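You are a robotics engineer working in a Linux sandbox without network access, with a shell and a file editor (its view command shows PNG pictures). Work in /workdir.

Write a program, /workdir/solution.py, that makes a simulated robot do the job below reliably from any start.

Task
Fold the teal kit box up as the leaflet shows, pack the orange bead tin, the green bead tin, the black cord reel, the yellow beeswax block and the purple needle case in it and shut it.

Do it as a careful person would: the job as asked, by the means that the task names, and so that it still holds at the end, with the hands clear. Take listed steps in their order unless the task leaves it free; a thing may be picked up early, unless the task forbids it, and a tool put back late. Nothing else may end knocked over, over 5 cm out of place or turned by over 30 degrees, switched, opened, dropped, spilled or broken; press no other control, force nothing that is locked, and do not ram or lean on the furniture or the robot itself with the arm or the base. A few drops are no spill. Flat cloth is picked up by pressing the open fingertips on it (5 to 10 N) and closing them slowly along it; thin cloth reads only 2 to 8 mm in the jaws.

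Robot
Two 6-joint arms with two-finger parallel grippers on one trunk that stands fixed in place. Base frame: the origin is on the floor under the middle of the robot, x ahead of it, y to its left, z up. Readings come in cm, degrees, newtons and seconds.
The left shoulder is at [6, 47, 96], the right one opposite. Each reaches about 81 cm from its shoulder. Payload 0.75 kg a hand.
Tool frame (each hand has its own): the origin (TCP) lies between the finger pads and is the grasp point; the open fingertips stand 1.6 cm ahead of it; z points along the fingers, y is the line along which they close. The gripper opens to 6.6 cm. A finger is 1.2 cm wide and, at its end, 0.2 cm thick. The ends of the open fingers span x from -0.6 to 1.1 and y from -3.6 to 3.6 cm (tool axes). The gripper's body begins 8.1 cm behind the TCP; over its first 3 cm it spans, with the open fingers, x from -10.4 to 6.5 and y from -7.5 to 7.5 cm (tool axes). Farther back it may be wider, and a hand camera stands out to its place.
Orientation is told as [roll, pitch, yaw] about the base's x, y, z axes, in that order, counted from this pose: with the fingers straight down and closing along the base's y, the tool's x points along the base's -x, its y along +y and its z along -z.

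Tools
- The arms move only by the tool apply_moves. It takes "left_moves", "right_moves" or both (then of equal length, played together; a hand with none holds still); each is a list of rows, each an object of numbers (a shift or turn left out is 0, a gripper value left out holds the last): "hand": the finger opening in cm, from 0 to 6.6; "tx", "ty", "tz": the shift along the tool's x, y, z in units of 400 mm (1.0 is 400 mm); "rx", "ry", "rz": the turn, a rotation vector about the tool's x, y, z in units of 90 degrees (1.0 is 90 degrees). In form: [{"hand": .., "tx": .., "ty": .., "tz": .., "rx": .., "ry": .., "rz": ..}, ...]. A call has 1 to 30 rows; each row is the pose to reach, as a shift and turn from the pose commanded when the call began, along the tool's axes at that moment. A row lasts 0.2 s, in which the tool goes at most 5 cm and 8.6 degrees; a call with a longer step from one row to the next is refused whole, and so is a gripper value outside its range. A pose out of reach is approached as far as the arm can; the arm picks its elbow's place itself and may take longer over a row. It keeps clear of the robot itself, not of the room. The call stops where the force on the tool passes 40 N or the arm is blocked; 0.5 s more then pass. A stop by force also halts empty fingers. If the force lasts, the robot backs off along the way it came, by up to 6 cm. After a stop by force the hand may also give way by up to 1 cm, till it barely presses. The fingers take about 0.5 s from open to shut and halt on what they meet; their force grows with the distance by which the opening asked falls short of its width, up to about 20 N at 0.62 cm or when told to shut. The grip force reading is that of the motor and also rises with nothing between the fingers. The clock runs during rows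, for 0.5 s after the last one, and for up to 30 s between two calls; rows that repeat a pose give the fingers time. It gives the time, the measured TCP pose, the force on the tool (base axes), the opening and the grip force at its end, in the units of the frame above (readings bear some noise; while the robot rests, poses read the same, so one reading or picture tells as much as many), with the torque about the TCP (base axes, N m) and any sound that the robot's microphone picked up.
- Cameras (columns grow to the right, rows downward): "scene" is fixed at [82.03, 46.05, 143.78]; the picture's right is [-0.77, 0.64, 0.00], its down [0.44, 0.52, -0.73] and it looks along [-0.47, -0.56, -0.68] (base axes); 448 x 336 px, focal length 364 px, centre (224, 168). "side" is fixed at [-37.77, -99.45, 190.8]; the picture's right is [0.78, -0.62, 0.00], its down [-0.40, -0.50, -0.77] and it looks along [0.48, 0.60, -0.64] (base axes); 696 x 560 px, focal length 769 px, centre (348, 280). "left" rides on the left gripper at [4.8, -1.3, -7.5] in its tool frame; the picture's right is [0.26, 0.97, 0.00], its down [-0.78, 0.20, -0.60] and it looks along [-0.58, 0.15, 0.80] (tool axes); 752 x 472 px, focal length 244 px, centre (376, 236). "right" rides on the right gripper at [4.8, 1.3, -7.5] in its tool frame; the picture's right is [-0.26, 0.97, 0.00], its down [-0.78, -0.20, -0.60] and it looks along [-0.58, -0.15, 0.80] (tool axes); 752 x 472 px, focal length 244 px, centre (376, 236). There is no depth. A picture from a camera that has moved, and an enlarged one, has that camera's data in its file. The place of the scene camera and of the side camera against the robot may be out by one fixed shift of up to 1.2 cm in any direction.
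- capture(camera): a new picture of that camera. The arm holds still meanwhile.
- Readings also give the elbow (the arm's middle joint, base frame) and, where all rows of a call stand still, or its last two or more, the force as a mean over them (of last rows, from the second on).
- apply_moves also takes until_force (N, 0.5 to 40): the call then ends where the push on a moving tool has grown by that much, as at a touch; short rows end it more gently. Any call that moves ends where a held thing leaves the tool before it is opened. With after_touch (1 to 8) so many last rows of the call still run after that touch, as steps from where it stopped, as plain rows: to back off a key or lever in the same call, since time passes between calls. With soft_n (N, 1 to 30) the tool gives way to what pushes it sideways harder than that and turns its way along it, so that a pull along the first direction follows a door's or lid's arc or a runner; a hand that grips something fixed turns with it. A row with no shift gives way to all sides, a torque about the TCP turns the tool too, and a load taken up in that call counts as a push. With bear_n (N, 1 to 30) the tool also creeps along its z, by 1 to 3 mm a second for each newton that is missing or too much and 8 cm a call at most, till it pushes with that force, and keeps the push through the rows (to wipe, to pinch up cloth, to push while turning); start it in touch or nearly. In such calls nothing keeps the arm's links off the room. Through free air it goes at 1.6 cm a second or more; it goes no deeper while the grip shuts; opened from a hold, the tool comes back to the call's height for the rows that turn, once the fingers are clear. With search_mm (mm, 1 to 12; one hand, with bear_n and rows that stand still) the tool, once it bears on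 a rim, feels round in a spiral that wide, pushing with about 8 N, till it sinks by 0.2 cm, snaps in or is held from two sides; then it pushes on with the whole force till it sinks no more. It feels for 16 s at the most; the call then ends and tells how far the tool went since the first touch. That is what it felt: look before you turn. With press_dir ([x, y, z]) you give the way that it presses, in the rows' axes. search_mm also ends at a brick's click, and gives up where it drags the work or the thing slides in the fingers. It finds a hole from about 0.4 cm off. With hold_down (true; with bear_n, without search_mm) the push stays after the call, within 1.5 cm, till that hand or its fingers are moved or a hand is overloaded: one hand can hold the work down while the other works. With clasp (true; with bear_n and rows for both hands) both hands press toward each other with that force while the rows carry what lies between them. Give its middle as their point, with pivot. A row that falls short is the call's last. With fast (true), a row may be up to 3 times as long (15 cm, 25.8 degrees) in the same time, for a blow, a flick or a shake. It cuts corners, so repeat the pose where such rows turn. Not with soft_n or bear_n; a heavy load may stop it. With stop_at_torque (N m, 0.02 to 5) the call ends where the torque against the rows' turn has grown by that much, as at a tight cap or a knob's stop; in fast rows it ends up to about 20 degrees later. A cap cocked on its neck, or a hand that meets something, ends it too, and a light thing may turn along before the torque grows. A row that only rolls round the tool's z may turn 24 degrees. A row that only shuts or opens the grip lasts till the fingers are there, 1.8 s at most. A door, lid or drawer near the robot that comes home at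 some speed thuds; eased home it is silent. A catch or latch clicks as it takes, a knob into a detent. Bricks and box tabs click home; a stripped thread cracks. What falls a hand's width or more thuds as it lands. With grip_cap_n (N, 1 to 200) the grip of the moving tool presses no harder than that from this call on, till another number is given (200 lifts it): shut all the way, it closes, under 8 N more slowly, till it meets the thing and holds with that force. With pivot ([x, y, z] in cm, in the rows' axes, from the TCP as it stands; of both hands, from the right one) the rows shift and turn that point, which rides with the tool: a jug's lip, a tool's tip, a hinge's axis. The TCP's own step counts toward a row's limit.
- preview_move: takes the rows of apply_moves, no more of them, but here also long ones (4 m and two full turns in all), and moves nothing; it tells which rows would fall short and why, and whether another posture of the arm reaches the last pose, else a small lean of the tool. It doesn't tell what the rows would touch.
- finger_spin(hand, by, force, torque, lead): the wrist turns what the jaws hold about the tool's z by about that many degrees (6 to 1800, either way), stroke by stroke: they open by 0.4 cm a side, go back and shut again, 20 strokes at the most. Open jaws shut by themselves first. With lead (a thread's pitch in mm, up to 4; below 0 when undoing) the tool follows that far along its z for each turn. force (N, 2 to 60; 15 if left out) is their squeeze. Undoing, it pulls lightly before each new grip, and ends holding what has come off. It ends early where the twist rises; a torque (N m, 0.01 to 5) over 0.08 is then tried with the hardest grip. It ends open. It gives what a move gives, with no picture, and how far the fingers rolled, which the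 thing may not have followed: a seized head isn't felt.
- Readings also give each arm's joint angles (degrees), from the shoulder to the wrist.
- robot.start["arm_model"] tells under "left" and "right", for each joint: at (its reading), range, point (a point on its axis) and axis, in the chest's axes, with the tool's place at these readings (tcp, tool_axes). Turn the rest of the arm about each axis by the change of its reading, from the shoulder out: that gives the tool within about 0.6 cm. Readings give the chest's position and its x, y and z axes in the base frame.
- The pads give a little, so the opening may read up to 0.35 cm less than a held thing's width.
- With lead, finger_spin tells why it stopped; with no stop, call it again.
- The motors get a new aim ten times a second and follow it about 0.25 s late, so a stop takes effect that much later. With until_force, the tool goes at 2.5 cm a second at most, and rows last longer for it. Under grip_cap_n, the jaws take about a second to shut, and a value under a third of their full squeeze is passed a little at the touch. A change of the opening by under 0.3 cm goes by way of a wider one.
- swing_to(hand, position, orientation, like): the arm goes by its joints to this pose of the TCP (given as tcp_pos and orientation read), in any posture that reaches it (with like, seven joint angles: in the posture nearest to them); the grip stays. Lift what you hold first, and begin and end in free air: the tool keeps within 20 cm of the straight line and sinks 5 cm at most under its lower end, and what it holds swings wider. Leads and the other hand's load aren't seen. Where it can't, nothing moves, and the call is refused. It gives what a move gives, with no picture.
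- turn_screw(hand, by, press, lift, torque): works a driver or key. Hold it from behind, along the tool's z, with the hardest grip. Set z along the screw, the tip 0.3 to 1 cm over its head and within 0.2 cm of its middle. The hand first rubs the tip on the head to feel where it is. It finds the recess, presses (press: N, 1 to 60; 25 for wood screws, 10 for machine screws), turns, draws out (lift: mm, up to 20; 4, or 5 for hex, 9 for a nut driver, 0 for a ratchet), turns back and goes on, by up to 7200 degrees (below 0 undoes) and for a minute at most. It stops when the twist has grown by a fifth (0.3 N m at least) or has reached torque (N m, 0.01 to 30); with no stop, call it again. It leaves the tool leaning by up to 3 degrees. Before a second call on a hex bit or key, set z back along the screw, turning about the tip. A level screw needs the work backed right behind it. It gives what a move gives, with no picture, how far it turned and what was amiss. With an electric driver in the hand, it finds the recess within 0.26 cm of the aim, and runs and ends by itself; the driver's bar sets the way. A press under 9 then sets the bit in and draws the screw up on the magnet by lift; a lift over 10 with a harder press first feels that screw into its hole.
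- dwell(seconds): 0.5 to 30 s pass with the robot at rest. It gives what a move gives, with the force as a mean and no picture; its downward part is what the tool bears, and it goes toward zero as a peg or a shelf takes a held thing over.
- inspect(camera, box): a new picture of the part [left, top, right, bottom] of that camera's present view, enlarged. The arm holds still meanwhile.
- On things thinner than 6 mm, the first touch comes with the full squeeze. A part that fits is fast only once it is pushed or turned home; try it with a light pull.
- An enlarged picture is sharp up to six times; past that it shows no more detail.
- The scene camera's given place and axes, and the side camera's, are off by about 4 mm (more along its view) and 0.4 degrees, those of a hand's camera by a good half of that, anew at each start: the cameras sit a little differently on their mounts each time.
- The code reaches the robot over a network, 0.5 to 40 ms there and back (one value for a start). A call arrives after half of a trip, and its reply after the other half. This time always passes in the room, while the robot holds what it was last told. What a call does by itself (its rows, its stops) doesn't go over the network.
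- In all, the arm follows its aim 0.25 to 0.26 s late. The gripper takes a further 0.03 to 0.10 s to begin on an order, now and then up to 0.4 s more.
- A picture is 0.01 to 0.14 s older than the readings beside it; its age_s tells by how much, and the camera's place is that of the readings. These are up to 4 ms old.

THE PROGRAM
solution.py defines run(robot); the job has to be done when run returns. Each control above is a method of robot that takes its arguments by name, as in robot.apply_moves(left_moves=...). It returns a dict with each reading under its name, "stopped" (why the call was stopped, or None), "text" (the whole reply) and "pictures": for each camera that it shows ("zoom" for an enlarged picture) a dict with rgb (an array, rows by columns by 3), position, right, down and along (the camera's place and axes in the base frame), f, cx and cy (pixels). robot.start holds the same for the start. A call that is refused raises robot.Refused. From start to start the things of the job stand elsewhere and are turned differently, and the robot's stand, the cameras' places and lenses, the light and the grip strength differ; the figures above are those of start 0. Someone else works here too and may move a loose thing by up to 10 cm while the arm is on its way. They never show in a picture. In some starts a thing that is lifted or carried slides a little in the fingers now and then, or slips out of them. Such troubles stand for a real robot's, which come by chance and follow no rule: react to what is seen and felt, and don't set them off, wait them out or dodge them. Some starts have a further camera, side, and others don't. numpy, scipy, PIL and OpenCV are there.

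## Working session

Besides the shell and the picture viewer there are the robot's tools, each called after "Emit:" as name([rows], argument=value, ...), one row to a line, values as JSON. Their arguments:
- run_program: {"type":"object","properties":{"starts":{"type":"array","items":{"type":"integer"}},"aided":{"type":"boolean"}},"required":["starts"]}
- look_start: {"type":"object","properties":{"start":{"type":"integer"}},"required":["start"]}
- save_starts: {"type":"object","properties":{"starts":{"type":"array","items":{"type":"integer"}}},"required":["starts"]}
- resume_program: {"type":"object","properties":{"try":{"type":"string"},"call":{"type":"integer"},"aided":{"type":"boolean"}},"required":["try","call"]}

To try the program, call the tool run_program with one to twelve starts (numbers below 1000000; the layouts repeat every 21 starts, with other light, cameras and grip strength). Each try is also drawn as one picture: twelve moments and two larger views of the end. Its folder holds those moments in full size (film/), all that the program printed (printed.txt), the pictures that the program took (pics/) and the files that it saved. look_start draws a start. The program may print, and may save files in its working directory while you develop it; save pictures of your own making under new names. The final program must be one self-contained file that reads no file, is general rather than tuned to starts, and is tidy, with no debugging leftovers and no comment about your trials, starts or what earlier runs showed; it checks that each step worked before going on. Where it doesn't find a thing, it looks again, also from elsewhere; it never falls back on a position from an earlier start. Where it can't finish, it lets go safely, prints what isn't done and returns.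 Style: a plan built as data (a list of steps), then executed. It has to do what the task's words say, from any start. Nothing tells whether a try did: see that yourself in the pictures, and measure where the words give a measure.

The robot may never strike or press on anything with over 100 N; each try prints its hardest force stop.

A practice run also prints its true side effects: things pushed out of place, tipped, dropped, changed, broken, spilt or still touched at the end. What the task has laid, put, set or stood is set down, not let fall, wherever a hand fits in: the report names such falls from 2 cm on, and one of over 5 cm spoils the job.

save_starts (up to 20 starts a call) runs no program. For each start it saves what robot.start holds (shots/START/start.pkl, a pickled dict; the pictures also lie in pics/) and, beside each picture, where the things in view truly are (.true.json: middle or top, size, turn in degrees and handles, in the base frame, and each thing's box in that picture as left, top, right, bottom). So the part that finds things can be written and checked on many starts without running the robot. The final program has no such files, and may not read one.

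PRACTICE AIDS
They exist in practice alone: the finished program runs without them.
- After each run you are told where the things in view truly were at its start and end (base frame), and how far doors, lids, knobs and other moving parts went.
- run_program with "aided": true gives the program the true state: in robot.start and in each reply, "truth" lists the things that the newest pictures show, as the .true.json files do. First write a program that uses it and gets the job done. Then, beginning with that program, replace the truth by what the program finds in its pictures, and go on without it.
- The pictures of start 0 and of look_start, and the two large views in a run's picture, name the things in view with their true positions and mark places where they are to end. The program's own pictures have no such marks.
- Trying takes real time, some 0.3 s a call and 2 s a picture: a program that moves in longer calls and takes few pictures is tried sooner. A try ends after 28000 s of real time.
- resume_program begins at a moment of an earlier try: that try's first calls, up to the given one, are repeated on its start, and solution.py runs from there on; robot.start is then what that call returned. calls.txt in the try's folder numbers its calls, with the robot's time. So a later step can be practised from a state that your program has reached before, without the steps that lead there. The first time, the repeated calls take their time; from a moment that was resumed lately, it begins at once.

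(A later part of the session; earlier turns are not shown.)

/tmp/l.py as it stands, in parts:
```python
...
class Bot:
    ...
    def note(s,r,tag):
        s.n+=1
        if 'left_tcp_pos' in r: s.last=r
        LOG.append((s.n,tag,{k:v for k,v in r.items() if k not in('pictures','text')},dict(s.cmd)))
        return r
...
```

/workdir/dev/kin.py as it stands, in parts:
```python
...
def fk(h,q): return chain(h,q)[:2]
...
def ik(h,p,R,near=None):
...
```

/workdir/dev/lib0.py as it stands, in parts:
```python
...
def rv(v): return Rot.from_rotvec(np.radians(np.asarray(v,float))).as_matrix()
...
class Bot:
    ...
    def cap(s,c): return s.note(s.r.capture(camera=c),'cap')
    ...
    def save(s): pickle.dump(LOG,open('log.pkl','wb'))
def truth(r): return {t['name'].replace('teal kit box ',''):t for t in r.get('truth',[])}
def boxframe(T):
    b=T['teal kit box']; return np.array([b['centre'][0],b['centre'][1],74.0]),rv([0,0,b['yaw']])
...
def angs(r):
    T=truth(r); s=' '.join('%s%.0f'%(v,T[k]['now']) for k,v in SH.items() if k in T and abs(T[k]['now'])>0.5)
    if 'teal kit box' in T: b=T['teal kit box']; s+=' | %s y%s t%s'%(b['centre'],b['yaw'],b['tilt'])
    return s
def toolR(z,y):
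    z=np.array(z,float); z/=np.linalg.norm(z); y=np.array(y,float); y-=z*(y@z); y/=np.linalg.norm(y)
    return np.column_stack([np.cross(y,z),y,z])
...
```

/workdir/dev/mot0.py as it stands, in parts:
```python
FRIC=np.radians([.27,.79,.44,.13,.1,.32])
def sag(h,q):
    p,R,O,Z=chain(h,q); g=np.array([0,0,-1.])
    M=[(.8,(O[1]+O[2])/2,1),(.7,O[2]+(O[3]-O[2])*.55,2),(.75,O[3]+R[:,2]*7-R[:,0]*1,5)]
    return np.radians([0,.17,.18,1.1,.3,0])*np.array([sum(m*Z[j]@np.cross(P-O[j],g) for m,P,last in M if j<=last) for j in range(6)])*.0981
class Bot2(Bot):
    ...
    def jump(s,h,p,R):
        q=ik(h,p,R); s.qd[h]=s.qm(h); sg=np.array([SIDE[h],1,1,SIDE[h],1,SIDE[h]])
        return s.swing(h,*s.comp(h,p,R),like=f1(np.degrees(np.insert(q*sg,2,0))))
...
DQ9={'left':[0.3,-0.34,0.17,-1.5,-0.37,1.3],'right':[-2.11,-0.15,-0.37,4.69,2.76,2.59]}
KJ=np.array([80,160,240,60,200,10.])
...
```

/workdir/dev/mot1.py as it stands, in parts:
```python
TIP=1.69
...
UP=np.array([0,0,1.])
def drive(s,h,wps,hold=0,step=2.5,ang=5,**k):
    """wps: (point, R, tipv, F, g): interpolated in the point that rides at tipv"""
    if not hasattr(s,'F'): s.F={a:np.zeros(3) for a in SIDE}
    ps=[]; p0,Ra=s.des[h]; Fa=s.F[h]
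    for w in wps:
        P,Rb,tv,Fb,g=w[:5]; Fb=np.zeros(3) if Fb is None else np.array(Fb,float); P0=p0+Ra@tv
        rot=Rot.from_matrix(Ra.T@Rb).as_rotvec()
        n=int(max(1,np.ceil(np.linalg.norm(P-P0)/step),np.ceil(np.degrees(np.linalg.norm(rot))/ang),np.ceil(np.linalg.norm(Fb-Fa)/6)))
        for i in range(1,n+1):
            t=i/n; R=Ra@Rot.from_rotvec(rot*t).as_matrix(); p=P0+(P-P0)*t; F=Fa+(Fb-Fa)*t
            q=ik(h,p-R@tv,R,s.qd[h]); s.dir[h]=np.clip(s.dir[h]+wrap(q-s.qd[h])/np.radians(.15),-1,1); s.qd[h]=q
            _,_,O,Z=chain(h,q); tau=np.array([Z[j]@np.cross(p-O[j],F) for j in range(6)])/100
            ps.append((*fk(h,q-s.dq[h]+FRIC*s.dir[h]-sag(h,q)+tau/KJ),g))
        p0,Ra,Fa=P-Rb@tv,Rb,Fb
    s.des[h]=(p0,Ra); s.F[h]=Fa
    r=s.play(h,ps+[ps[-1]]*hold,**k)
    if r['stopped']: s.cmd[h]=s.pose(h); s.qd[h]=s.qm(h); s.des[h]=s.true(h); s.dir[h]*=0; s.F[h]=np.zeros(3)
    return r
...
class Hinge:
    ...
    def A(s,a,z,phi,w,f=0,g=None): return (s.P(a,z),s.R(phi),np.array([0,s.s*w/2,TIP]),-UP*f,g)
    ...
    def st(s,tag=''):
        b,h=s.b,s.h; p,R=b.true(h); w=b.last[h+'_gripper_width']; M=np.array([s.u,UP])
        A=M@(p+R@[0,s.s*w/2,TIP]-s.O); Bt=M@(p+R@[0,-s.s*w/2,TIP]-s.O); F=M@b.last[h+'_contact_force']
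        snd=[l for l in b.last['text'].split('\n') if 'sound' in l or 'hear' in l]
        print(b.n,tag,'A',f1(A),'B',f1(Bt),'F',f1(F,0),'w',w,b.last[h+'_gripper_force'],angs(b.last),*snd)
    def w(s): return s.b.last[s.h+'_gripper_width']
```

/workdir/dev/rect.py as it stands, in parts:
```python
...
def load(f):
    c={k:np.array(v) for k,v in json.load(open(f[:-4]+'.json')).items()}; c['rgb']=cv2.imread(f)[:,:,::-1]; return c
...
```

Emit:
run_program(starts=[9], aided=true)

```text
start 9: the program ran to its end; ended at 65 s after 60 calls; force stops 0; side effects: none; picture: runs/016_start9/film.png
truly, at the start (base frame, cm): teal kit box middle [37.9, 7.4, 74.1], turned -82.0 degrees; orange bead tin middle [39.0, -19.6, 75.0], turned 92.0 degrees; teal kit box inside top [38.1, 7.4, 74.3], turned -82.0 degrees; green bead tin middle [28.4, -14.0, 75.0], turned 93.0 degrees; black cord reel middle [47.0, -20.6, 75.1], turned -157.0 degrees; yellow beeswax block middle [52.5, -11.2, 74.9], turned -32.0 degrees; purple needle case middle [38.1, -11.8, 74.8], turned -72.0 degrees; teal kit box front wall middle [29.4, 6.2, 74.1], turned to -0.0 degrees (shut 90.0, open 0.0); teal kit box wall top middle [27.0, 5.8, 74.1], turned to -0.0 degrees (shut 90.0, open 0.0); teal kit box right side middle [39.4, -3.4, 74.1], turned to 0.0 degrees (shut 90.0, open 0.0); teal kit box inner wall middle [24.5, 5.5, 74.1], turned to 0.0 degrees (shut 90.0, open 0.0); teal kit box right front ear middle [30.7, -4.5, 74.1], turned to -0.0 degrees (shut 90.0, open 0.0); teal kit box back wall middle [46.4, 8.5, 74.1], turned to -0.0 degrees (shut 90.0, open 0.0); teal kit box left side middle [36.4, 18.1, 74.1], turned to 0.0 degrees (shut 90.0, open 0.0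); teal kit box left front ear middle [27.7, 16.8, 74.1], turned to -0.0 degrees (shut 90.0, open 0.0); teal kit box right back ear middle [47.8, -2.2, 74.1], turned to 0.0 degrees (shut 90.0, open 0.0)
truly, at the end (base frame, cm): teal kit box middle [38.3, 7.5, 74.2], turned -82.0 degrees; orange bead tin middle [39.0, -19.6, 75.0], turned 92.0 degrees; teal kit box inside top [38.5, 7.5, 74.3], turned -82.0 degrees; green bead tin middle [28.4, -14.0, 75.0], turned 93.0 degrees; black cord reel middle [47.0, -20.6, 75.1], turned -157.0 degrees; yellow beeswax block middle [52.5, -11.2, 74.9], turned -32.0 degrees; purple needle case middle [38.1, -11.8, 74.8], turned -72.0 degrees; teal kit box left side middle [36.7, 18.2, 74.4], turned to 6.0 degrees (shut 90.0, open 0.0); teal kit box left front ear middle [28.1, 16.9, 74.4], turned to 0.0 degrees (shut 90.0, open 0.0); teal kit box left back ear middle [45.2, 19.4, 74.4], turned to 0.2 degrees (shut 90.0, open 0.0); teal kit box front wall middle [29.8, 6.3, 74.2], turned to 0.1 degrees (shut 90.0, open 0.0); teal kit box back wall middle [46.8, 8.7, 74.2], turned to -0.0 degrees (shut 90.0, open 0.0); teal kit box wall top middle [27.4, 5.9, 74.2], turned to -0.0 degrees (shut 90.0, open 0.0); teal kit box inner wall middle [24.9, 5.6, 74.2], turned to -0.0 degrees (shut 90.0, open 0.0); teal kit box left lid wing middle [53.6, 19.6, 74.2], turned to 0.1 degrees (shut 90.0, open 0.0); teal kit box lid middle [54.8, 9.9, 74.2], turned to 0.0 degrees (shut 90.0, open 0.0)
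truly, parts that move: teal kit box front wall turns from 90 (shut) to 0 (open) degrees: -0 at the start, -0 to 0.1 on the way, 0.1 at the end; teal kit box wall top turns from 90 (shut) to 0 (open) degrees: -0 at the start, -0 to -0 on the way, -0 at the end; teal kit box right side turns from 90 (shut) to 0 (open) degrees: 0 at the start, 0 to 0 on the way, 0 at the end; teal kit box inner wall turns from 90 (shut) to 0 (open) degrees: 0 at the start, 0 to 0 on the way, -0 at the end; teal kit box right front ear turns from 90 (shut) to 0 (open) degrees: -0 at the start, -0 to -0 on the way, -0 at the end; teal kit box back wall turns from 90 (shut) to 0 (open) degrees: -0 at the start, -0 to 0.2 on the way, -0 at the end; teal kit box left side turns from 90 (shut) to 0 (open) degrees: 0 at the start, 0 to 19.1 on the way, 6 at the end; teal kit box left front ear turns from 90 (shut) to 0 (open) degrees: -0 at the start, -0 to -0 on the way, 0 at the end
4 2 -3 0(4.94 -0.09 w5.97 0) 0(4.26 -0.09 w5.22 9) 3(4.25 -0.10 w5.19 4) 5(4.25 -0.08 w5.19 3) 7(4.24 -0.10 w5.19 3) 10(4.22 -0.07 w5.16 2) 12(4.22 -0.09 w5.16 3) 0(3.00 0.76 w3.93 0)
6 2 -3 -0(5.03 -0.12 w6.00 0) 0(4.29 -0.08 w5.16 7) 2(4.30 -0.08 w5.13 6) 5(4.28 -0.09 w5.13 6) 8(4.29 -0.09 w5.13 6) 10(4.28 -0.08 w5.13 5) 12(4.27 -0.10 w5.10 5) 15(4.28 -0.09 w5.10 4) 0(2.64 0.83 w3.45 0)
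9 2 -3 0(4.95 -0.11 w5.97 0) 0(4.31 -0.09 w5.22 10) 3(4.31 -0.11 w5.19 10) 5(4.30 -0.11 w5.19 9) 8(4.32 -0.10 w5.19 8) 10(4.29 -0.10 w5.19 8) 13(4.29 -0.11 w5.16 7) 15(4.28 -0.10 w5.13 7) 0(2.88 0.90 w3.78 0)
14 2 -3 0(4.94 -0.10 w6.03 0) 1(4.29 -0.15 w5.19 13) 3(4.29 -0.12 w5.19 13) 6(4.27 -0.14 w5.19 12) 8(4.27 -0.14 w5.16 12) 11(4.24 -0.14 w5.16 12) 13(4.24 -0.15 w5.13 13) 16(4.25 -0.14 w5.13 13) 18(4.27 -0.11 w5.10 12)
9 6 -3 4(4.83 -0.45 w5.94 0) 4(4.27 -0.41 w5.19 9) 12(4.22 -0.40 w5.13 8) 19(4.23 -0.40 w5.10 7)
9 2 -2 6(4.90 -0.55 w5.97 0) 6(4.15 -0.46 w5.19 7) 9(4.12 -0.43 w5.16 6) 11(4.14 -0.45 w5.16 6) 14(4.14 -0.43 w5.16 6) 16(4.12 -0.42 w5.13 9) 18(4.13 -0.43 w5.10 9)
```

```bash
cd /workdir; cat > dev/e9.py <<'EOF'
zA=lambda phi:.28+.2*np.sin(np.radians(max(phi,0)))
def frame(b): return boxframe(truth(b.last))
def fold(b,h,O,u,L,name,a=-1.2,cap=14,press=11):
    c,B=frame(b); H=Hinge(b,h,c+B@O,B@u); w=min(6.6,L-a+.45); t0=-3
    now=lambda:truth(b.last)[name]['now']
    p,R,tv=H.A(a,8,t0,w)[:3]; b.jump(h,p-R@tv,R); b.cap(h)
    b.drive(h,[H.A(a,1.5,t0,w,g=w),H.A(a,.5,t0,w)],hold=1,grip_cap_n=200); b.drive(h,[H.A(a,.28,t0,w,press)],hold=1); H.st('press')
    b.drive(h,[H.A(a,.28,t0,w-.5,press,0)],hold=1,grip_cap_n=cap); H.st('shut')
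    b.drive(h,[H.A(a,zA(f),f,H.w(),press) for f in np.arange(-2,25,1.5)]); H.st('lift')
    if now()<15: 
        b.drive(h,[H.A(a,3,20,H.w())]); b.drive(h,[H.A(a,8,0,w,g=w)]); H.st('fail'); return
    b.drive(h,[H.A(a,zA(24),24,w,press,w)],hold=1,grip_cap_n=200); H.st('open')
    b.drive(h,[H.A(a,zA(0),0,w,press)]); H.st('back')
    b.drive(h,[H.A(a,zA(0),0,w-.9,press,0)],hold=1,grip_cap_n=8); H.st('shut')
    b.drive(h,[H.A(a,zA(f),f,H.w()-f*.015,press) for f in np.arange(2,27,3)]); H.st('lift')
    for f in (20,12,4):
        b.drive(h,[H.A(a,zA(f),f,H.w()-.3,press)],grip_cap_n=8); H.st('roll')
    b.drive(h,[H.A(a,.4,0,H.w(),0)]); H.st('unload')
    b.drive(h,[H.A(-.14,.8,0,.28,0,0)],hold=3,grip_cap_n=200); H.st('grip')
    for f in (10,16):
        t=np.radians(f); b.drive(h,[H.A(-.14*np.cos(t)-.7*np.sin(t),.14+.7*np.cos(t)-.14*np.sin(t),f,.28)],hold=1); H.st('over')
    b.drive(h,[H.A(-.14-1,.8,0,2.28,0,2.28)],hold=1); H.st('let')
    b.drive(h,[H.A(-.14-1,8,0,2.28)]); H.st('up'); b.cap('scene')
def run(robot):
    b=Bot2(robot,DQ9)
    fold(b,'left',[-8.65,0,0],[-1,0,0],4.35,'left side')
    fold(b,'left',[-8.15,18,0],[-1,0,0],3.6,'left lid wing')
    b.save()
EOF
cat dev/lib0.py dev/kin.py dev/mot0.py dev/mot1.py dev/e9.py > solution.py
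```

```text
(no output)
```

Emit:
run_program(starts=[9], aided=true)

```text
start 9: the program crashed; ended at 18 s after 13 calls; force stops 0; side effects: kit box lid is still touched; kit box left dust is still touched; picture: runs/017_start9/film.png
truly, at the start (base frame, cm): teal kit box middle [37.9, 7.4, 74.1], turned -82.0 degrees; orange bead tin middle [39.0, -19.6, 75.0], turned 92.0 degrees; teal kit box inside top [38.1, 7.4, 74.3], turned -82.0 degrees; green bead tin middle [28.4, -14.0, 75.0], turned 93.0 degrees; black cord reel middle [47.0, -20.6, 75.1], turned -157.0 degrees; yellow beeswax block middle [52.5, -11.2, 74.9], turned -32.0 degrees; purple needle case middle [38.1, -11.8, 74.8], turned -72.0 degrees; teal kit box front wall middle [29.4, 6.2, 74.1], turned to -0.0 degrees (shut 90.0, open 0.0); teal kit box wall top middle [27.0, 5.8, 74.1], turned to -0.0 degrees (shut 90.0, open 0.0); teal kit box right side middle [39.4, -3.4, 74.1], turned to 0.0 degrees (shut 90.0, open 0.0); teal kit box inner wall middle [24.5, 5.5, 74.1], turned to 0.0 degrees (shut 90.0, open 0.0); teal kit box right front ear middle [30.7, -4.5, 74.1], turned to -0.0 degrees (shut 90.0, open 0.0); teal kit box back wall middle [46.4, 8.5, 74.1], turned to -0.0 degrees (shut 90.0, open 0.0); teal kit box left side middle [36.4, 18.1, 74.1], turned to 0.0 degrees (shut 90.0, open 0.0); teal kit box left front ear middle [27.7, 16.8, 74.1], turned to -0.0 degrees (shut 90.0, open 0.0); teal kit box right back ear middle [47.8, -2.2, 74.1], turned to 0.0 degrees (shut 90.0, open 0.0)
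truly, at the end (base frame, cm): teal kit box middle [37.6, 8.2, 74.2], turned -83.0 degrees; orange bead tin middle [39.0, -19.6, 75.0], turned 92.0 degrees; teal kit box inside top [37.8, 8.2, 74.3], turned -83.0 degrees; green bead tin middle [28.4, -14.0, 75.0], turned 93.0 degrees; black cord reel middle [47.0, -20.6, 75.1], turned -157.0 degrees; yellow beeswax block middle [52.5, -11.2, 74.9], turned -32.0 degrees; purple needle case middle [38.1, -11.8, 74.8], turned -72.0 degrees; teal kit box left lid wing middle [53.1, 20.1, 74.2], turned to 0.3 degrees (shut 90.0, open 0.0); teal kit box left back ear middle [44.7, 20.0, 74.5], turned to 0.1 degrees (shut 90.0, open 0.0); teal kit box lid middle [54.1, 10.3, 74.1], turned to 0.0 degrees (shut 90.0, open 0.0); teal kit box lid flap middle [61.7, 11.3, 74.1], turned to 0.2 degrees (shut 90.0, open 0.0); teal kit box back wall middle [46.1, 9.3, 74.2], turned to -0.1 degrees (shut 90.0, open 0.0); teal kit box left side middle [36.3, 18.9, 74.5], turned to 9.4 degrees (shut 90.0, open 0.0); teal kit box right lid wing middle [55.7, 0.7, 74.2], turned to 0.0 degrees (shut 90.0, open 0.0); teal kit box right back ear middle [47.5, -1.4, 74.2], turned to 0.1 degrees (shut 90.0, open 0.0); brass thumb nut middle [57.7, 44.3, 75.4], turned 90.0 degrees
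truly, parts that move: teal kit box front wall turns from 90 (shut) to 0 (open) degrees: -0 at the start, -0 to -0 on the way, 0 at the end; teal kit box wall top turns from 90 (shut) to 0 (open) degrees: -0 at the start, -0 to -0 on the way, 0 at the end; teal kit box right side turns from 90 (shut) to 0 (open) degrees: 0 at the start, 0 to 0 on the way, -0 at the end; teal kit box inner wall turns from 90 (shut) to 0 (open) degrees: 0 at the start, 0 to 0 on the way, 0 at the end; teal kit box right front ear turns from 90 (shut) to 0 (open) degrees: -0 at the start, -0 to -0 on the way, -0 at the end; teal kit box back wall turns from 90 (shut) to 0 (open) degrees: -0 at the start, -0.1 to 0.1 on the way, -0.1 at the end; teal kit box left side turns from 90 (shut) to 0 (open) degrees: 0 at the start, 0 to 9.4 on the way, 9.4 at the end; teal kit box left front ear turns from 90 (shut) to 0 (open) degrees: -0 at the start, -0 to -0 on the way, 0 at the end
4 press A [-1.0, 0.32] B [4.96, 0.04] F [2.0, 24.0] w 5.97 0.0  | [37.9, 7.4, 74.1] y-82.0 t0
5 shut A [-0.83, 0.3] B [4.3, 0.06] F [9.0, 23.0] w 5.13 12.8  | [37.9, 7.5, 74.1] y-82.0 t0
6 lift A [0.08, 0.37] B [2.24, 1.34] F [2.0, 10.0] w 2.37 0.0 LS9 | [37.7, 8.0, 74.1] y-82.0 t0
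8 fail A [-1.31, 8.07] B [4.75, 8.09] F [-6.0, -2.0] w 6.06 0.1 LS9 | [37.6, 8.1, 74.2] y-83.0 t0
12 press A [-0.9, 0.35] B [4.35, 0.08] F [1.0, 22.0] w 5.25 0.1 LS9 | [37.6, 8.1, 74.2] y-83.0 t0
13 shut A [-0.84, 0.36] B [3.54, 0.13] F [8.0, 22.0] w 4.38 13.1 LS9 | [37.6, 8.2, 74.2] y-83.0 t0
Traceback (most recent call last):
  File "solution.py", line 204, in run
    fold(b,'left',[-8.15,18,0],[-1,0,0],3.6,'left lid wing')
    ~~~~^^^^^^^^^^^^^^^^^^^^^^^^^^^^^^^^^^^^^^^^^^^^^^^^^^^^
  File "solution.py", line 186, in fold
    b.drive(h,[H.A(a,zA(f),f,H.w(),press) for f in np.arange(-2,25,1.5)]); H.st('lift')
    ~~~~~~~^^^^^^^^^^^^^^^^^^^^^^^^^^^^^^^^^^^^^^^^^^^^^^^^^^^^^^^^^^^^^^
  File "solution.py", line 153, in drive
    q=ik(h,p-R@tv,R,s.qd[h]); s.dir[h]=np.clip(s.dir[h]+wrap(q-s.qd[h])/np.radians(.15),-1,1); s.qd[h]=q
                                                             ~^~~~~~~~
TypeError: unsupported operand type(s) for -: 'NoneType' and 'float'
```

```bash
cd /workdir; ls shots/9/pics; python3 -c "
import pickle,numpy as np
s=pickle.load(open('shots/9/start.pkl','rb'))
for j in s['arm_model']['left']['joints'] if 'joints' in s['arm_model']['left'] else s['arm_model']['left'].items(): print(j)
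print(s.keys())
"; cat dev/rect.py; ls shots/*/pics | grep -c side.png
```

```text
000_left.json
000_left.png
000_left.true.json
000_right.json
000_right.png
000_right.true.json
000_scene.json
000_scene.png
000_scene.true.json
000_side.json
000_side.png
000_side.true.json
('at', [55.1, 33.49, 0.0, 45.66, 0.03, 102.25, 54.75])
('range', [[-175.0, 175.0], [-104.0, 70.0], [0.0, 0.0], [2.0, 178.0], [-175.0, 175.0], [-105.0, 126.0], [-175.0, 175.0]])
('point', [[6.0, 47.0, -4.8], [6.0, 47.0, 0.0], [6.0, 47.0, 0.0], [18.31, 29.35, 21.73], [29.55, 13.24, 25.5], [35.17, 5.19, 27.38], [35.02, 5.39, 16.91]])
('axis', [[0.0, 0.0, -1.0], [0.8201, 0.5722, 0.0], [0.0, 0.0, 0.0], [0.8201, 0.5722, 0.0], [-0.562, 0.8055, -0.1882], [0.8202, 0.5721, -0.0006], [0.0145, -0.0198, 0.9997]])
('slides', [False, False, False, False, False, False, False])
('tcp', [34.89, 5.58, 7.41])
('tool_axes', [[-0.9999, 0.0052, 0.0138], [0.0055, 0.9998, 0.0197], [-0.0137, 0.0198, -0.9997]])
dict_keys(['stopped', 'text', 'time', 'left_tcp_pos', 'left_orientation', 'left_contact_force', 'left_wrist_torque', 'left_gripper_width', 'left_gripper_force', 'left_joint angles', 'left_elbow', 'right_tcp_pos', 'right_orientation', 'right_contact_force', 'right_wrist_torque', 'right_gripper_width', 'right_gripper_force', 'right_joint angles', 'right_elbow', 'chest position', 'chest axes', 'pictures', 'arm_model'])
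import numpy as np,cv2,json,sys
def load(f):
    c={k:np.array(v) for k,v in json.load(open(f[:-4]+'.json')).items()}; c['rgb']=cv2.imread(f)[:,:,::-1]; return c
def proj(c,P):
    d=P-c['position']; z=d@c['along']
    return np.stack([c['cx']+c['f']*(d@c['right'])/z-.5,c['cy']+c['f']*(d@c['down'])/z-.5],-1)
def rect(c,o,yaw,xs,ys,z):
    a=np.radians(yaw); X,Y=np.meshgrid(xs,ys)
    P=np.stack([o[0]+X*np.cos(a)-Y*np.sin(a),o[1]+X*np.sin(a)+Y*np.cos(a),X*0+z],-1)
    uv=proj(c,P).astype(np.float32)
    return cv2.remap(np.ascontiguousarray(c['rgb']),uv[...,0],uv[...,1],cv2.INTER_CUBIC)
20
```

View /workdir/runs/017_start9/film.png

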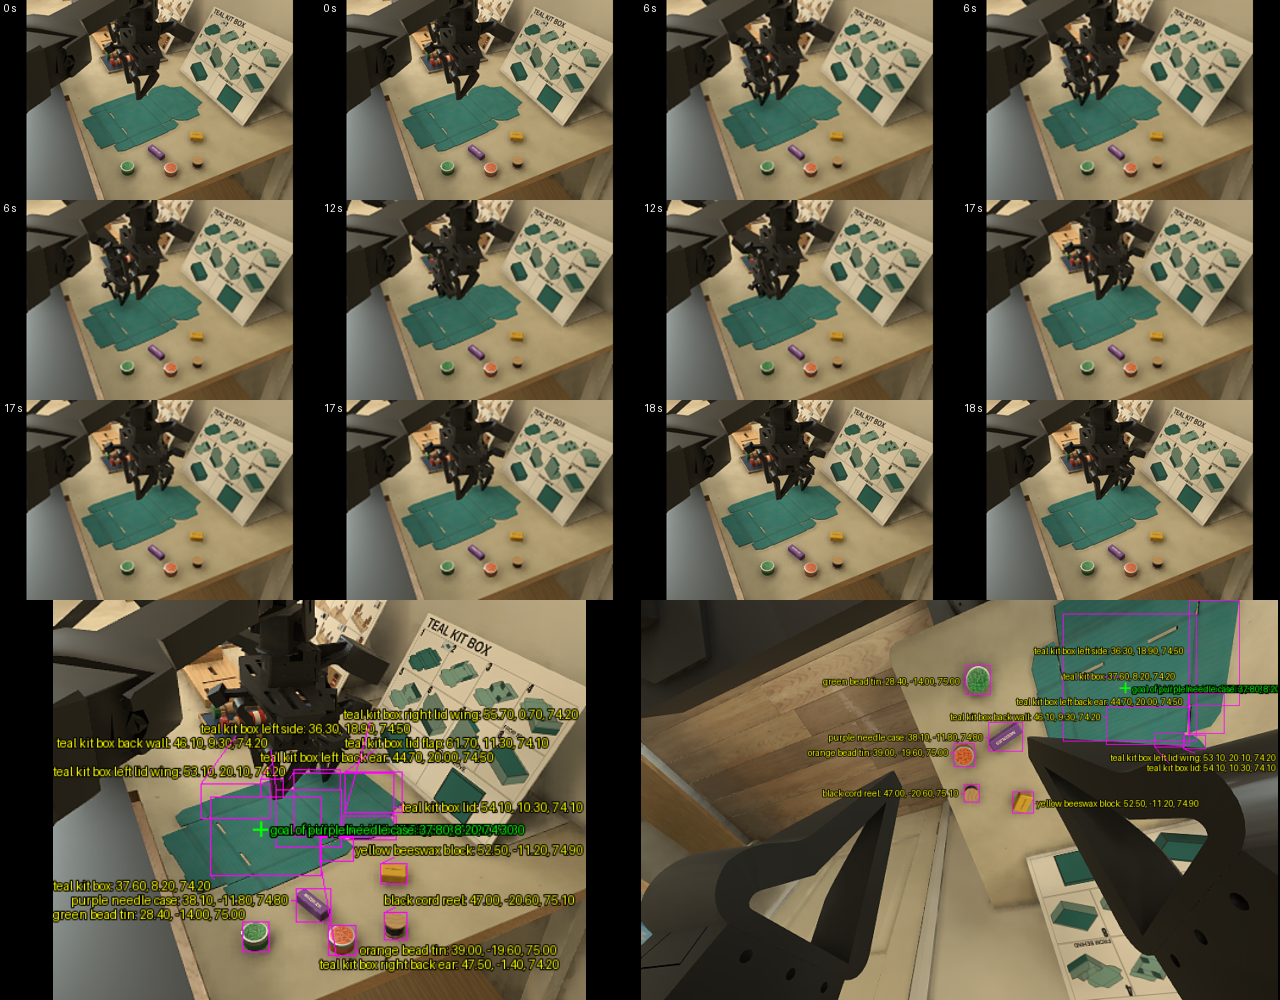

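```bash
cd /workdir; cat > dev/prim.py <<'EOF'
zA=lambda phi:.28+.2*np.sin(np.radians(max(phi,0)))
LASTT={}
def frame(b):
    LASTT.update(truth(b.last)); return boxframe(LASTT)
def now(b,name):
    LASTT.update(truth(b.last)); return LASTT[name]['now']
def goto(b,h,w):
    p,R,tv=w[:3]; b.jump(h,p-R@tv,R)
    if hasattr(b,'F'): b.F[h]=np.zeros(3)
def drag(b,h,at,c1,yaw1,press=7):
    c,B=frame(b); B1=rv([0,0,yaw1]); c1=np.array([*c1,74.]); P=c+B@[*at,0]; P1=c1+B1@[*at,0]; turn=B1@B.T
    cands=[B@toolR(-UP,[np.cos(a),np.sin(a),0]) for a in np.arange(4)*np.pi/2]
    R=min(cands,key=lambda R:max(abs(ik(h,P+UP*2,R)[5]),abs(ik(h,P1+UP*2,turn@R)[5])))
    tv=np.array([0,0,TIP]); goto(b,h,(P+UP*8,R,tv))
    b.drive(h,[(P+UP*1.5,R,tv,None,5),(P+UP*.5,R,tv,None,None),(P+UP*.28,R,tv,-UP*press,None),(P1+UP*.28,turn@R,tv,-UP*press,None)],hold=1,step=2)
    b.drive(h,[(P1+UP*.4,turn@R,tv,None,None),(P1+UP*9,turn@R,tv,None,None)]); b.cap(h); print('drag',c1,yaw1,angs(b.last))
def fold(b,h,O,u,L,name,a=-1.2,press=10,over=15):
    c,B=frame(b); H=Hinge(b,h,c+B@O,B@u); w=min(6.6,L-a+.45); t0=-3
    goto(b,h,H.A(a,8,t0,w)); b.cap(h)
    b.drive(h,[H.A(a,1.5,t0,w,g=w),H.A(a,.5,t0,w)],hold=1); b.drive(h,[H.A(a,.28,t0,w,press)],hold=1)
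    b.drive(h,[H.A(a,.28,t0,w-.55,press,w-1.1)],hold=2); H.st('shut')
    b.drive(h,[H.A(a,zA(f),f,H.w(),press) for f in np.arange(-2,22,2.5)]); H.st('lift')
    if now(b,name)<5: 
        b.drive(h,[H.A(a,3,20,H.w())]); b.drive(h,[H.A(a,8,0,w,g=w)]); H.st('fail'); return
    b.drive(h,[H.A(a,zA(20),20,w,press,w),H.A(a,zA(0),0,w,press)]); H.st('back')
    for k in range(2):
        t=np.radians(now(b,name)); w1=L*np.cos(t)-a
        b.drive(h,[H.A(a,zA(0),0,w1,press,w1-.45)],hold=2); H.st('shut')
        b.drive(h,[H.A(a,zA(f),f,H.w()-f*.01,press) for f in np.arange(2,21,3)]); H.st('lift')
        if now(b,name)>60: break
        b.drive(h,[H.A(a,zA(20),20,w1+.5,press,w1+.5),H.A(a,zA(0),0,w1+.5,press)]); H.st('back')
    w1=H.w()
    b.drive(h,[H.A(a,zA(20*(1-t)),20*(1-t),w1+(1.6-w1)*t,press,w1+(1.6-w1)*t-.2) for t in np.linspace(.1,1,10)],hold=1); H.st('roll')
    b.drive(h,[H.A(a,.5,0,H.w(),0)]); H.st('unload')
    b.drive(h,[H.A(-.14,1.2,0,.28,0,0)],hold=3); H.st('grip')
    t=np.radians(over); b.drive(h,[H.A(-.14*np.cos(t)-1.1*np.sin(t),.14+1.1*np.cos(t)-.14*np.sin(t),over,.28)],hold=1); H.st('over')
    b.drive(h,[H.A(-.14-1.2,1.2,0,2.68,0,2.68)],hold=1); H.st('let')
    b.drive(h,[H.A(-.14-1.2,8,0,2.68)]); H.st('up')
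EOF
cat > dev/e10.py <<'EOF'
def run(robot):
    b=Bot2(robot,DQ9)
    drag(b,'left',(0,2),(34,20),-90)
    fold(b,'left',[-8.65,0,0],[-1,0,0],4.35,'left side')
    fold(b,'left',[8.65,0,0],[1,0,0],4.35,'right side')
    b.cap('scene'); b.save()
EOF
cat > mk.sh <<'EOF'
#!/bin/bash
cd /workdir; cat dev/lib0.py dev/kin.py dev/mot0.py dev/mot1.py dev/prim.py "$@" > solution.py; python3 -m py_compile solution.py; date
EOF
chmod +x mk.sh; ./mk.sh dev/e10.py
```

```text
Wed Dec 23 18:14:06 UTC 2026
```

Emit:
run_program(starts=[9], aided=true)

```text
start 9: the program ran to its end; ended at 47 s after 32 calls; force stops 1, the hardest at 40 N; side effects: none; picture: runs/018_start9/film.png
truly, at the start (base frame, cm): teal kit box middle [37.9, 7.4, 74.1], turned -82.0 degrees; orange bead tin middle [39.0, -19.6, 75.0], turned 92.0 degrees; teal kit box inside top [38.1, 7.4, 74.3], turned -82.0 degrees; green bead tin middle [28.4, -14.0, 75.0], turned 93.0 degrees; black cord reel middle [47.0, -20.6, 75.1], turned -157.0 degrees; yellow beeswax block middle [52.5, -11.2, 74.9], turned -32.0 degrees; purple needle case middle [38.1, -11.8, 74.8], turned -72.0 degrees; teal kit box front wall middle [29.4, 6.2, 74.1], turned to -0.0 degrees (shut 90.0, open 0.0); teal kit box wall top middle [27.0, 5.8, 74.1], turned to -0.0 degrees (shut 90.0, open 0.0); teal kit box right side middle [39.4, -3.4, 74.1], turned to 0.0 degrees (shut 90.0, open 0.0); teal kit box inner wall middle [24.5, 5.5, 74.1], turned to 0.0 degrees (shut 90.0, open 0.0); teal kit box right front ear middle [30.7, -4.5, 74.1], turned to -0.0 degrees (shut 90.0, open 0.0); teal kit box back wall middle [46.4, 8.5, 74.1], turned to -0.0 degrees (shut 90.0, open 0.0); teal kit box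 left side middle [36.4, 18.1, 74.1], turned to 0.0 degrees (shut 90.0, open 0.0); teal kit box left front ear middle [27.7, 16.8, 74.1], turned to -0.0 degrees (shut 90.0, open 0.0); teal kit box right back ear middle [47.8, -2.2, 74.1], turned to 0.0 degrees (shut 90.0, open 0.0)
truly, at the end (base frame, cm): teal kit box middle [34.9, 16.6, 74.2], turned -90.0 degrees; orange bead tin middle [39.0, -19.6, 75.0], turned 92.0 degrees; teal kit box inside top [35.1, 16.6, 74.3], turned -90.0 degrees; green bead tin middle [28.4, -14.0, 75.0], turned 93.0 degrees; black cord reel middle [47.0, -20.6, 75.1], turned -157.0 degrees; yellow beeswax block middle [52.5, -11.2, 74.9], turned -32.0 degrees; purple needle case middle [38.1, -11.8, 74.8], turned -72.0 degrees; teal kit box right side middle [34.9, 5.8, 74.2], turned to 1.5 degrees (shut 90.0, open 0.0); teal kit box right back ear middle [43.4, 5.8, 74.2], turned to 0.6 degrees (shut 90.0, open 0.0); teal kit box right front ear middle [26.1, 5.8, 74.2], turned to 0.1 degrees (shut 90.0, open 0.0); teal kit box back wall middle [43.5, 16.6, 74.2], turned to 0.0 degrees (shut 90.0, open 0.0); teal kit box front wall middle [26.4, 16.6, 74.2], turned to 0.2 degrees (shut 90.0, open 0.0); teal kit box wall top middle [23.9, 16.6, 74.2], turned to -0.0 degrees (shut 90.0, open 0.0); teal kit box right lid wing middle [51.8, 6.8, 74.2], turned to 0.0 degrees (shut 90.0, open 0.0); teal kit box inner wall middle [21.4, 16.7, 74.2], turned to -0.0 degrees (shut 90.0, open 0.0); teal kit box lid middle [51.6, 16.6, 74.2], turned to -0.0 degrees (shut 90.0, open 0.0)
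truly, parts that move: teal kit box front wall turns from 90 (shut) to 0 (open) degrees: -0 at the start, -0 to 0.3 on the way, 0.2 at the end; teal kit box wall top turns from 90 (shut) to 0 (open) degrees: -0 at the start, -0 to -0 on the way, -0 at the end; teal kit box right side turns from 90 (shut) to 0 (open) degrees: 0 at the start, 0 to 1.5 on the way, 1.5 at the end; teal kit box inner wall turns from 90 (shut) to 0 (open) degrees: 0 at the start, 0 to 0 on the way, -0 at the end; teal kit box right front ear turns from 90 (shut) to 0 (open) degrees: -0 at the start, -0 to 0.1 on the way, 0.1 at the end; teal kit box back wall turns from 90 (shut) to 0 (open) degrees: -0 at the start, -0 to 0.4 on the way, 0 at the end; teal kit box left side turns from 90 (shut) to 0 (open) degrees: 0 at the start, 0 to 29.7 on the way, 6.7 at the end; teal kit box left front ear turns from 90 (shut) to 0 (open) degrees: -0 at the start, -0 to 0.3 on the way, 0.2 at the end
drag [34. 20. 74.] -90  | [34.8, 16.6, 74.2] y-89.0 t0
9 shut A [-0.71, 0.29] B [4.47, 0.05] F [10.0, 28.0] w 5.19 10.3  | [34.8, 16.9, 74.1] y-89.0 t0
10 lift A [-0.69, 0.36] B [4.01, 2.18] F [7.0, 22.0] w 5.04 4.6 LS30 | [34.8, 16.9, 74.1] y-89.0 t0
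11 back A [-0.92, 0.29] B [5.08, 0.35] F [-1.0, 8.0] w 6.0 0.1 LS8 | [34.9, 16.7, 74.1] y-89.0 t0
12 shut A [-0.59, 0.29] B [4.54, 0.31] F [8.0, 15.0] w 5.13 0.2 LS8 | [34.9, 16.9, 74.1] y-89.0 t0
13 lift A [-0.57, 0.36] B [4.03, 2.1] F [7.0, 22.0] w 4.92 0.0 LS9 | [34.9, 16.9, 74.1] y-89.0 t0
STOPPED stopped in row 2 (left hand): the force on the tool passed its limit at 40 N (the readings are from after the stop); the commanded pose is now the measured one
14 back A [-0.63, 0.43] B [4.54, 2.45] F [0.0, -0.0] w 5.55 0.1 LS9 | [34.9, 16.8, 74.1] y-89.0 t0
15 shut A [-0.93, 0.32] B [4.11, 0.36] F [-3.0, 1.0] w 5.04 0.4  | [34.9, 16.8, 74.2] y-89.0 t0
16 lift A [-0.94, 0.36] B [3.68, 2.08] F [8.0, 15.0] w 4.92 0.1 LS7 | [34.9, 16.8, 74.1] y-89.0 t0
17 back A [-1.3, 0.33] B [4.73, 0.33] F [-3.0, 2.0] w 6.03 0.0 LS7 | [35.0, 16.4, 74.1] y-89.0 t0
18 roll A [-0.86, 0.34] B [0.61, 0.35] F [-0.0, 3.0] w 1.47 1.5 LS3 | [35.0, 16.5, 74.3] y-90.0 t1
19 unload A [-1.22, 0.94] B [0.22, 0.93] F [-0.0, -4.0] w 1.44 0.1 LS7 | [35.1, 16.4, 74.2] y-90.0 t0
20 grip A [-0.43, 1.78] B [-0.43, 1.78] F [-4.0, -4.0] w 0.0 23.7 LS7 | [35.1, 16.4, 74.2] y-90.0 t0
21 over A [-0.7, 1.65] B [-0.7, 1.65] F [6.0, 3.0] w 0.0 24.0 LS7 | [35.1, 16.4, 74.2] y-90.0 t0
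22 let A [-1.8, 1.79] B [0.9, 1.75] F [-4.0, -4.0] w 2.7 0.1 LS7 | [35.1, 16.4, 74.2] y-90.0 t0
23 up A [-1.76, 8.56] B [0.94, 8.51] F [-1.0, -4.0] w 2.7 0.1 LS7 | [35.1, 16.4, 74.2] y-90.0 t0
28 shut A [-0.81, 0.29] B [4.37, 0.05] F [6.0, 7.0] w 5.19 9.1 RS1 RB1 | [35.0, 16.3, 74.1] y-89.0 t0
29 lift A [-0.87, 0.37] B [3.66, 2.05] F [7.0, 7.0] w 4.83 0.0 RS2 RB1 | [35.0, 16.4, 74.1] y-90.0 t0
31 fail A [-1.16, 7.96] B [4.84, 7.98] F [-8.0, 1.0] w 6.0 0.1 RS2 RB1 | [34.9, 16.6, 74.2] y-90.0 t0
```

```bash
cd /workdir; python3 - <<'EOF'
s=open('dev/mot1.py').read()
s=s.replace("""            ps.append((*fk(h,q-s.dq[h]+FRIC*s.dir[h]-sag(h,q)+tau/KJ),g))""","""            if np.linalg.norm(F)>1: s.dir[h][1:3]=np.clip(tau[1:3]/.6,-1,1)
            ps.append((*fk(h,q-s.dq[h]+FRIC*s.dir[h]-sag(h,q)+tau/KJ),g))""")
open('dev/mot1.py','w').write(s)
EOF
cat > dev/e11.py <<'EOF'
def run(robot):
    b=Bot2(robot,DQ9); h='left'
    drag(b,'left',(0,2),(34,20),-90)
    for O,u,L,name in (([8.65,0,0],[1,0,0],4.35,'right side'),([-8.65,0,0],[-1,0,0],4.35,'left side')):
        a=-1.2; press=11
        c,B=frame(b); H=Hinge(b,h,c+B@O,B@u); w=min(6.6,L-a+.45); t0=-3
        goto(b,h,H.A(a,8,t0,w)); b.cap(h)
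        b.drive(h,[H.A(a,1.5,t0,w,g=w),H.A(a,.5,t0,w)],hold=1); b.drive(h,[H.A(a,.28,t0,w,press)],hold=1)
        b.drive(h,[H.A(a,.28,t0,w-.7,press,w-1.2)],hold=2); H.st('shut')
        for f in (2,7,12,17,22):
            b.drive(h,[H.A(a,zA(f-2.5),f-2.5,H.w(),press),H.A(a,zA(f),f,H.w(),press,w-1.55 if f==12 else None)]); H.st('lift')
        if name=='left side': b.note(robot.dwell(seconds=8),'d'); H.st('dwell')
        b.drive(h,[H.A(a,zA(22),22,w,press,w)],hold=2); H.st('open')
        b.note(robot.dwell(seconds=5),'d'); H.st('dwell')
        b.drive(h,[H.A(a,.5,22,w),H.A(a,8,10,w)]); H.st('up')
    b.save()
EOF
./mk.sh dev/e11.py
```

```text
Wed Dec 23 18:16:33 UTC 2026
```

Emit:
run_program(starts=[9], aided=true)

```text
start 9: the program ran to its end; ended at 54 s after 31 calls; force stops 1, the hardest at 40 N; side effects: none; picture: runs/019_start9/film.png
truly, at the start (base frame, cm): teal kit box middle [37.9, 7.4, 74.1], turned -82.0 degrees; orange bead tin middle [39.0, -19.6, 75.0], turned 92.0 degrees; teal kit box inside top [38.1, 7.4, 74.3], turned -82.0 degrees; green bead tin middle [28.4, -14.0, 75.0], turned 93.0 degrees; black cord reel middle [47.0, -20.6, 75.1], turned -157.0 degrees; yellow beeswax block middle [52.5, -11.2, 74.9], turned -32.0 degrees; purple needle case middle [38.1, -11.8, 74.8], turned -72.0 degrees; teal kit box front wall middle [29.4, 6.2, 74.1], turned to -0.0 degrees (shut 90.0, open 0.0); teal kit box wall top middle [27.0, 5.8, 74.1], turned to -0.0 degrees (shut 90.0, open 0.0); teal kit box right side middle [39.4, -3.4, 74.1], turned to 0.0 degrees (shut 90.0, open 0.0); teal kit box inner wall middle [24.5, 5.5, 74.1], turned to 0.0 degrees (shut 90.0, open 0.0); teal kit box right front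 ear middle [30.7, -4.5, 74.1], turned to -0.0 degrees (shut 90.0, open 0.0); teal kit box back wall middle [46.4, 8.5, 74.1], turned to -0.0 degrees (shut 90.0, open 0.0); teal kit box left side middle [36.4, 18.1, 74.1], turned to 0.0 degrees (shut 90.0, open 0.0); teal kit box left front ear middle [27.7, 16.8, 74.1], turned to -0.0 degrees (shut 90.0, open 0.0); teal kit box right back ear middle [47.8, -2.2, 74.1], turned to 0.0 degrees (shut 90.0, open 0.0)
truly, at the end (base frame, cm): teal kit box middle [34.1, 19.7, 74.2], turned -90.0 degrees; orange bead tin middle [39.0, -19.6, 75.0], turned 92.0 degrees; teal kit box inside top [34.3, 19.7, 74.3], turned -90.0 degrees; green bead tin middle [28.4, -14.0, 75.0], turned 93.0 degrees; black cord reel middle [47.0, -20.6, 75.1], turned -157.0 degrees; yellow beeswax block middle [52.5, -11.2, 74.9], turned -32.0 degrees; purple needle case middle [38.1, -11.8, 74.8], turned -72.0 degrees; teal kit box left side middle [34.0, 30.6, 74.2], turned to 0.4 degrees (shut 90.0, open 0.0); teal kit box left back ear middle [42.5, 30.6, 74.2], turned to 0.6 degrees (shut 90.0, open 0.0); teal kit box left front ear middle [25.2, 30.5, 74.2], turned to 0.2 degrees (shut 90.0, open 0.0); teal kit box back wall middle [42.7, 19.8, 74.2], turned to -0.0 degrees (shut 90.0, open 0.0); teal kit box front wall middle [25.5, 19.7, 74.2], turned to 1.1 degrees (shut 90.0, open 0.0); teal kit box wall top middle [23.0, 19.6, 74.2], turned to -0.0 degrees (shut 90.0, open 0.0); teal kit box inner wall middle [20.6, 19.6, 74.3], turned to -0.0 degrees (shut 90.0, open 0.0); teal kit box left lid wing middle [50.9, 29.7, 74.2], turned to 0.1 degrees (shut 90.0, open 0.0); red warp roller middle [47.6, 44.0, 77.0], turned -90.0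 degrees
truly, parts that move: teal kit box front wall turns from 90 (shut) to 0 (open) degrees: -0 at the start, -0 to 1.1 on the way, 1.1 at the end; teal kit box wall top turns from 90 (shut) to 0 (open) degrees: -0 at the start, -0 to -0 on the way, -0 at the end; teal kit box right side turns from 90 (shut) to 0 (open) degrees: 0 at the start, 0 to 12.9 on the way, 0.8 at the end; teal kit box inner wall turns from 90 (shut) to 0 (open) degrees: 0 at the start, 0 to 0 on the way, -0 at the end; teal kit box right front ear turns from 90 (shut) to 0 (open) degrees: -0 at the start, -0 to 0.3 on the way, 0.3 at the end; teal kit box back wall turns from 90 (shut) to 0 (open) degrees: -0 at the start, -0 to 0.3 on the way, -0 at the end; teal kit box left side turns from 90 (shut) to 0 (open) degrees: 0 at the start, 0 to 0.5 on the way, 0.4 at the end; teal kit box left front ear turns from 90 (shut) to 0 (open) degrees: -0 at the start, -0 to 0.2 on the way, 0.2 at the end
drag [34. 20. 74.] -90 RS1 | [34.0, 18.9, 74.2] y-89.0 t0
9 shut A [-0.84, 0.27] B [4.41, 0.02] F [6.0, 19.0] w 5.25 13.0 RS1 | [34.0, 18.8, 74.1] y-89.0 t0
10 lift A [-0.83, 0.3] B [4.39, 0.5] F [5.0, 20.0] w 5.22 12.8 RS7 | [34.0, 18.8, 74.1] y-89.0 t0
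11 lift A [-0.8, 0.32] B [4.35, 0.96] F [7.0, 19.0] w 5.19 11.0 RS13 | [34.0, 18.8, 74.1] y-89.0 t0
12 lift A [-0.45, 0.31] B [3.83, 1.25] F [5.0, 19.0] w 4.38 0.1  | [34.1, 19.1, 74.1] y-89.0 t0
13 lift A [-0.44, 0.36] B [3.68, 1.66] F [7.0, 19.0] w 4.32 0.1  | [34.1, 19.1, 74.1] y-89.0 t0
14 lift A [-0.45, 0.36] B [3.52, 2.0] F [8.0, 17.0] w 4.29 0.1  | [34.1, 19.1, 74.1] y-89.0 t0
15 open A [-0.88, 0.34] B [4.5, 2.56] F [-0.0, 18.0] w 5.82 0.1 RS1 | [34.0, 19.5, 74.1] y-89.0 t0
16 dwell A [-0.89, 0.34] B [4.52, 2.56] F [-1.0, 18.0] w 5.85 0.1 RS1 | [34.0, 19.5, 74.1] y-89.0 t0
17 up A [-1.13, 8.08] B [4.77, 9.15] F [-1.0, -3.0] w 6.0 0.0 RS1 | [34.0, 19.7, 74.2] y-89.0 t0
STOPPED stopped in row 2 (left hand): the force on the tool passed its limit at 40 N (the readings are from after the stop); the commanded pose is now the measured one
22 shut A [-0.56, 0.31] B [4.77, 0.04] F [-1.0, 1.0] w 5.34 0.0  | [34.0, 20.0, 74.1] y-90.0 t0
23 lift A [-0.53, 0.32] B [4.75, 0.53] F [7.0, 19.0] w 5.28 0.1  | [34.0, 20.0, 74.1] y-90.0 t0
24 lift A [-0.53, 0.32] B [4.7, 1.02] F [5.0, 19.0] w 5.28 0.1  | [34.0, 20.0, 74.1] y-90.0 t0
25 lift A [-0.35, 0.35] B [3.95, 1.3] F [3.0, 16.0] w 4.41 0.1  | [34.0, 20.1, 74.1] y-90.0 t0
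26 lift A [-0.36, 0.33] B [3.78, 1.67] F [6.0, 18.0] w 4.35 0.0  | [34.0, 20.1, 74.1] y-90.0 t0
27 lift A [-0.35, 0.37] B [3.66, 2.07] F [5.0, 18.0] w 4.35 0.1  | [34.0, 20.1, 74.1] y-90.0 t0
28 dwell A [-0.37, 0.37] B [3.6, 2.08] F [5.0, 18.0] w 4.32 0.1  | [34.0, 20.1, 74.1] y-90.0 t0
29 open A [-0.73, 0.37] B [4.69, 2.67] F [-1.0, 17.0] w 5.88 0.1 LB1 FW1 | [34.1, 19.8, 74.1] y-90.0 t0
30 dwell A [-0.73, 0.38] B [4.69, 2.67] F [-1.0, 18.0] w 5.88 0.2 LB1 FW1 | [34.1, 19.8, 74.1] y-90.0 t0
31 up A [-1.38, 8.51] B [4.57, 9.51] F [-4.0, -2.0] w 6.03 0.1 LB1 FW1 | [34.1, 19.7, 74.2] y-90.0 t0
```

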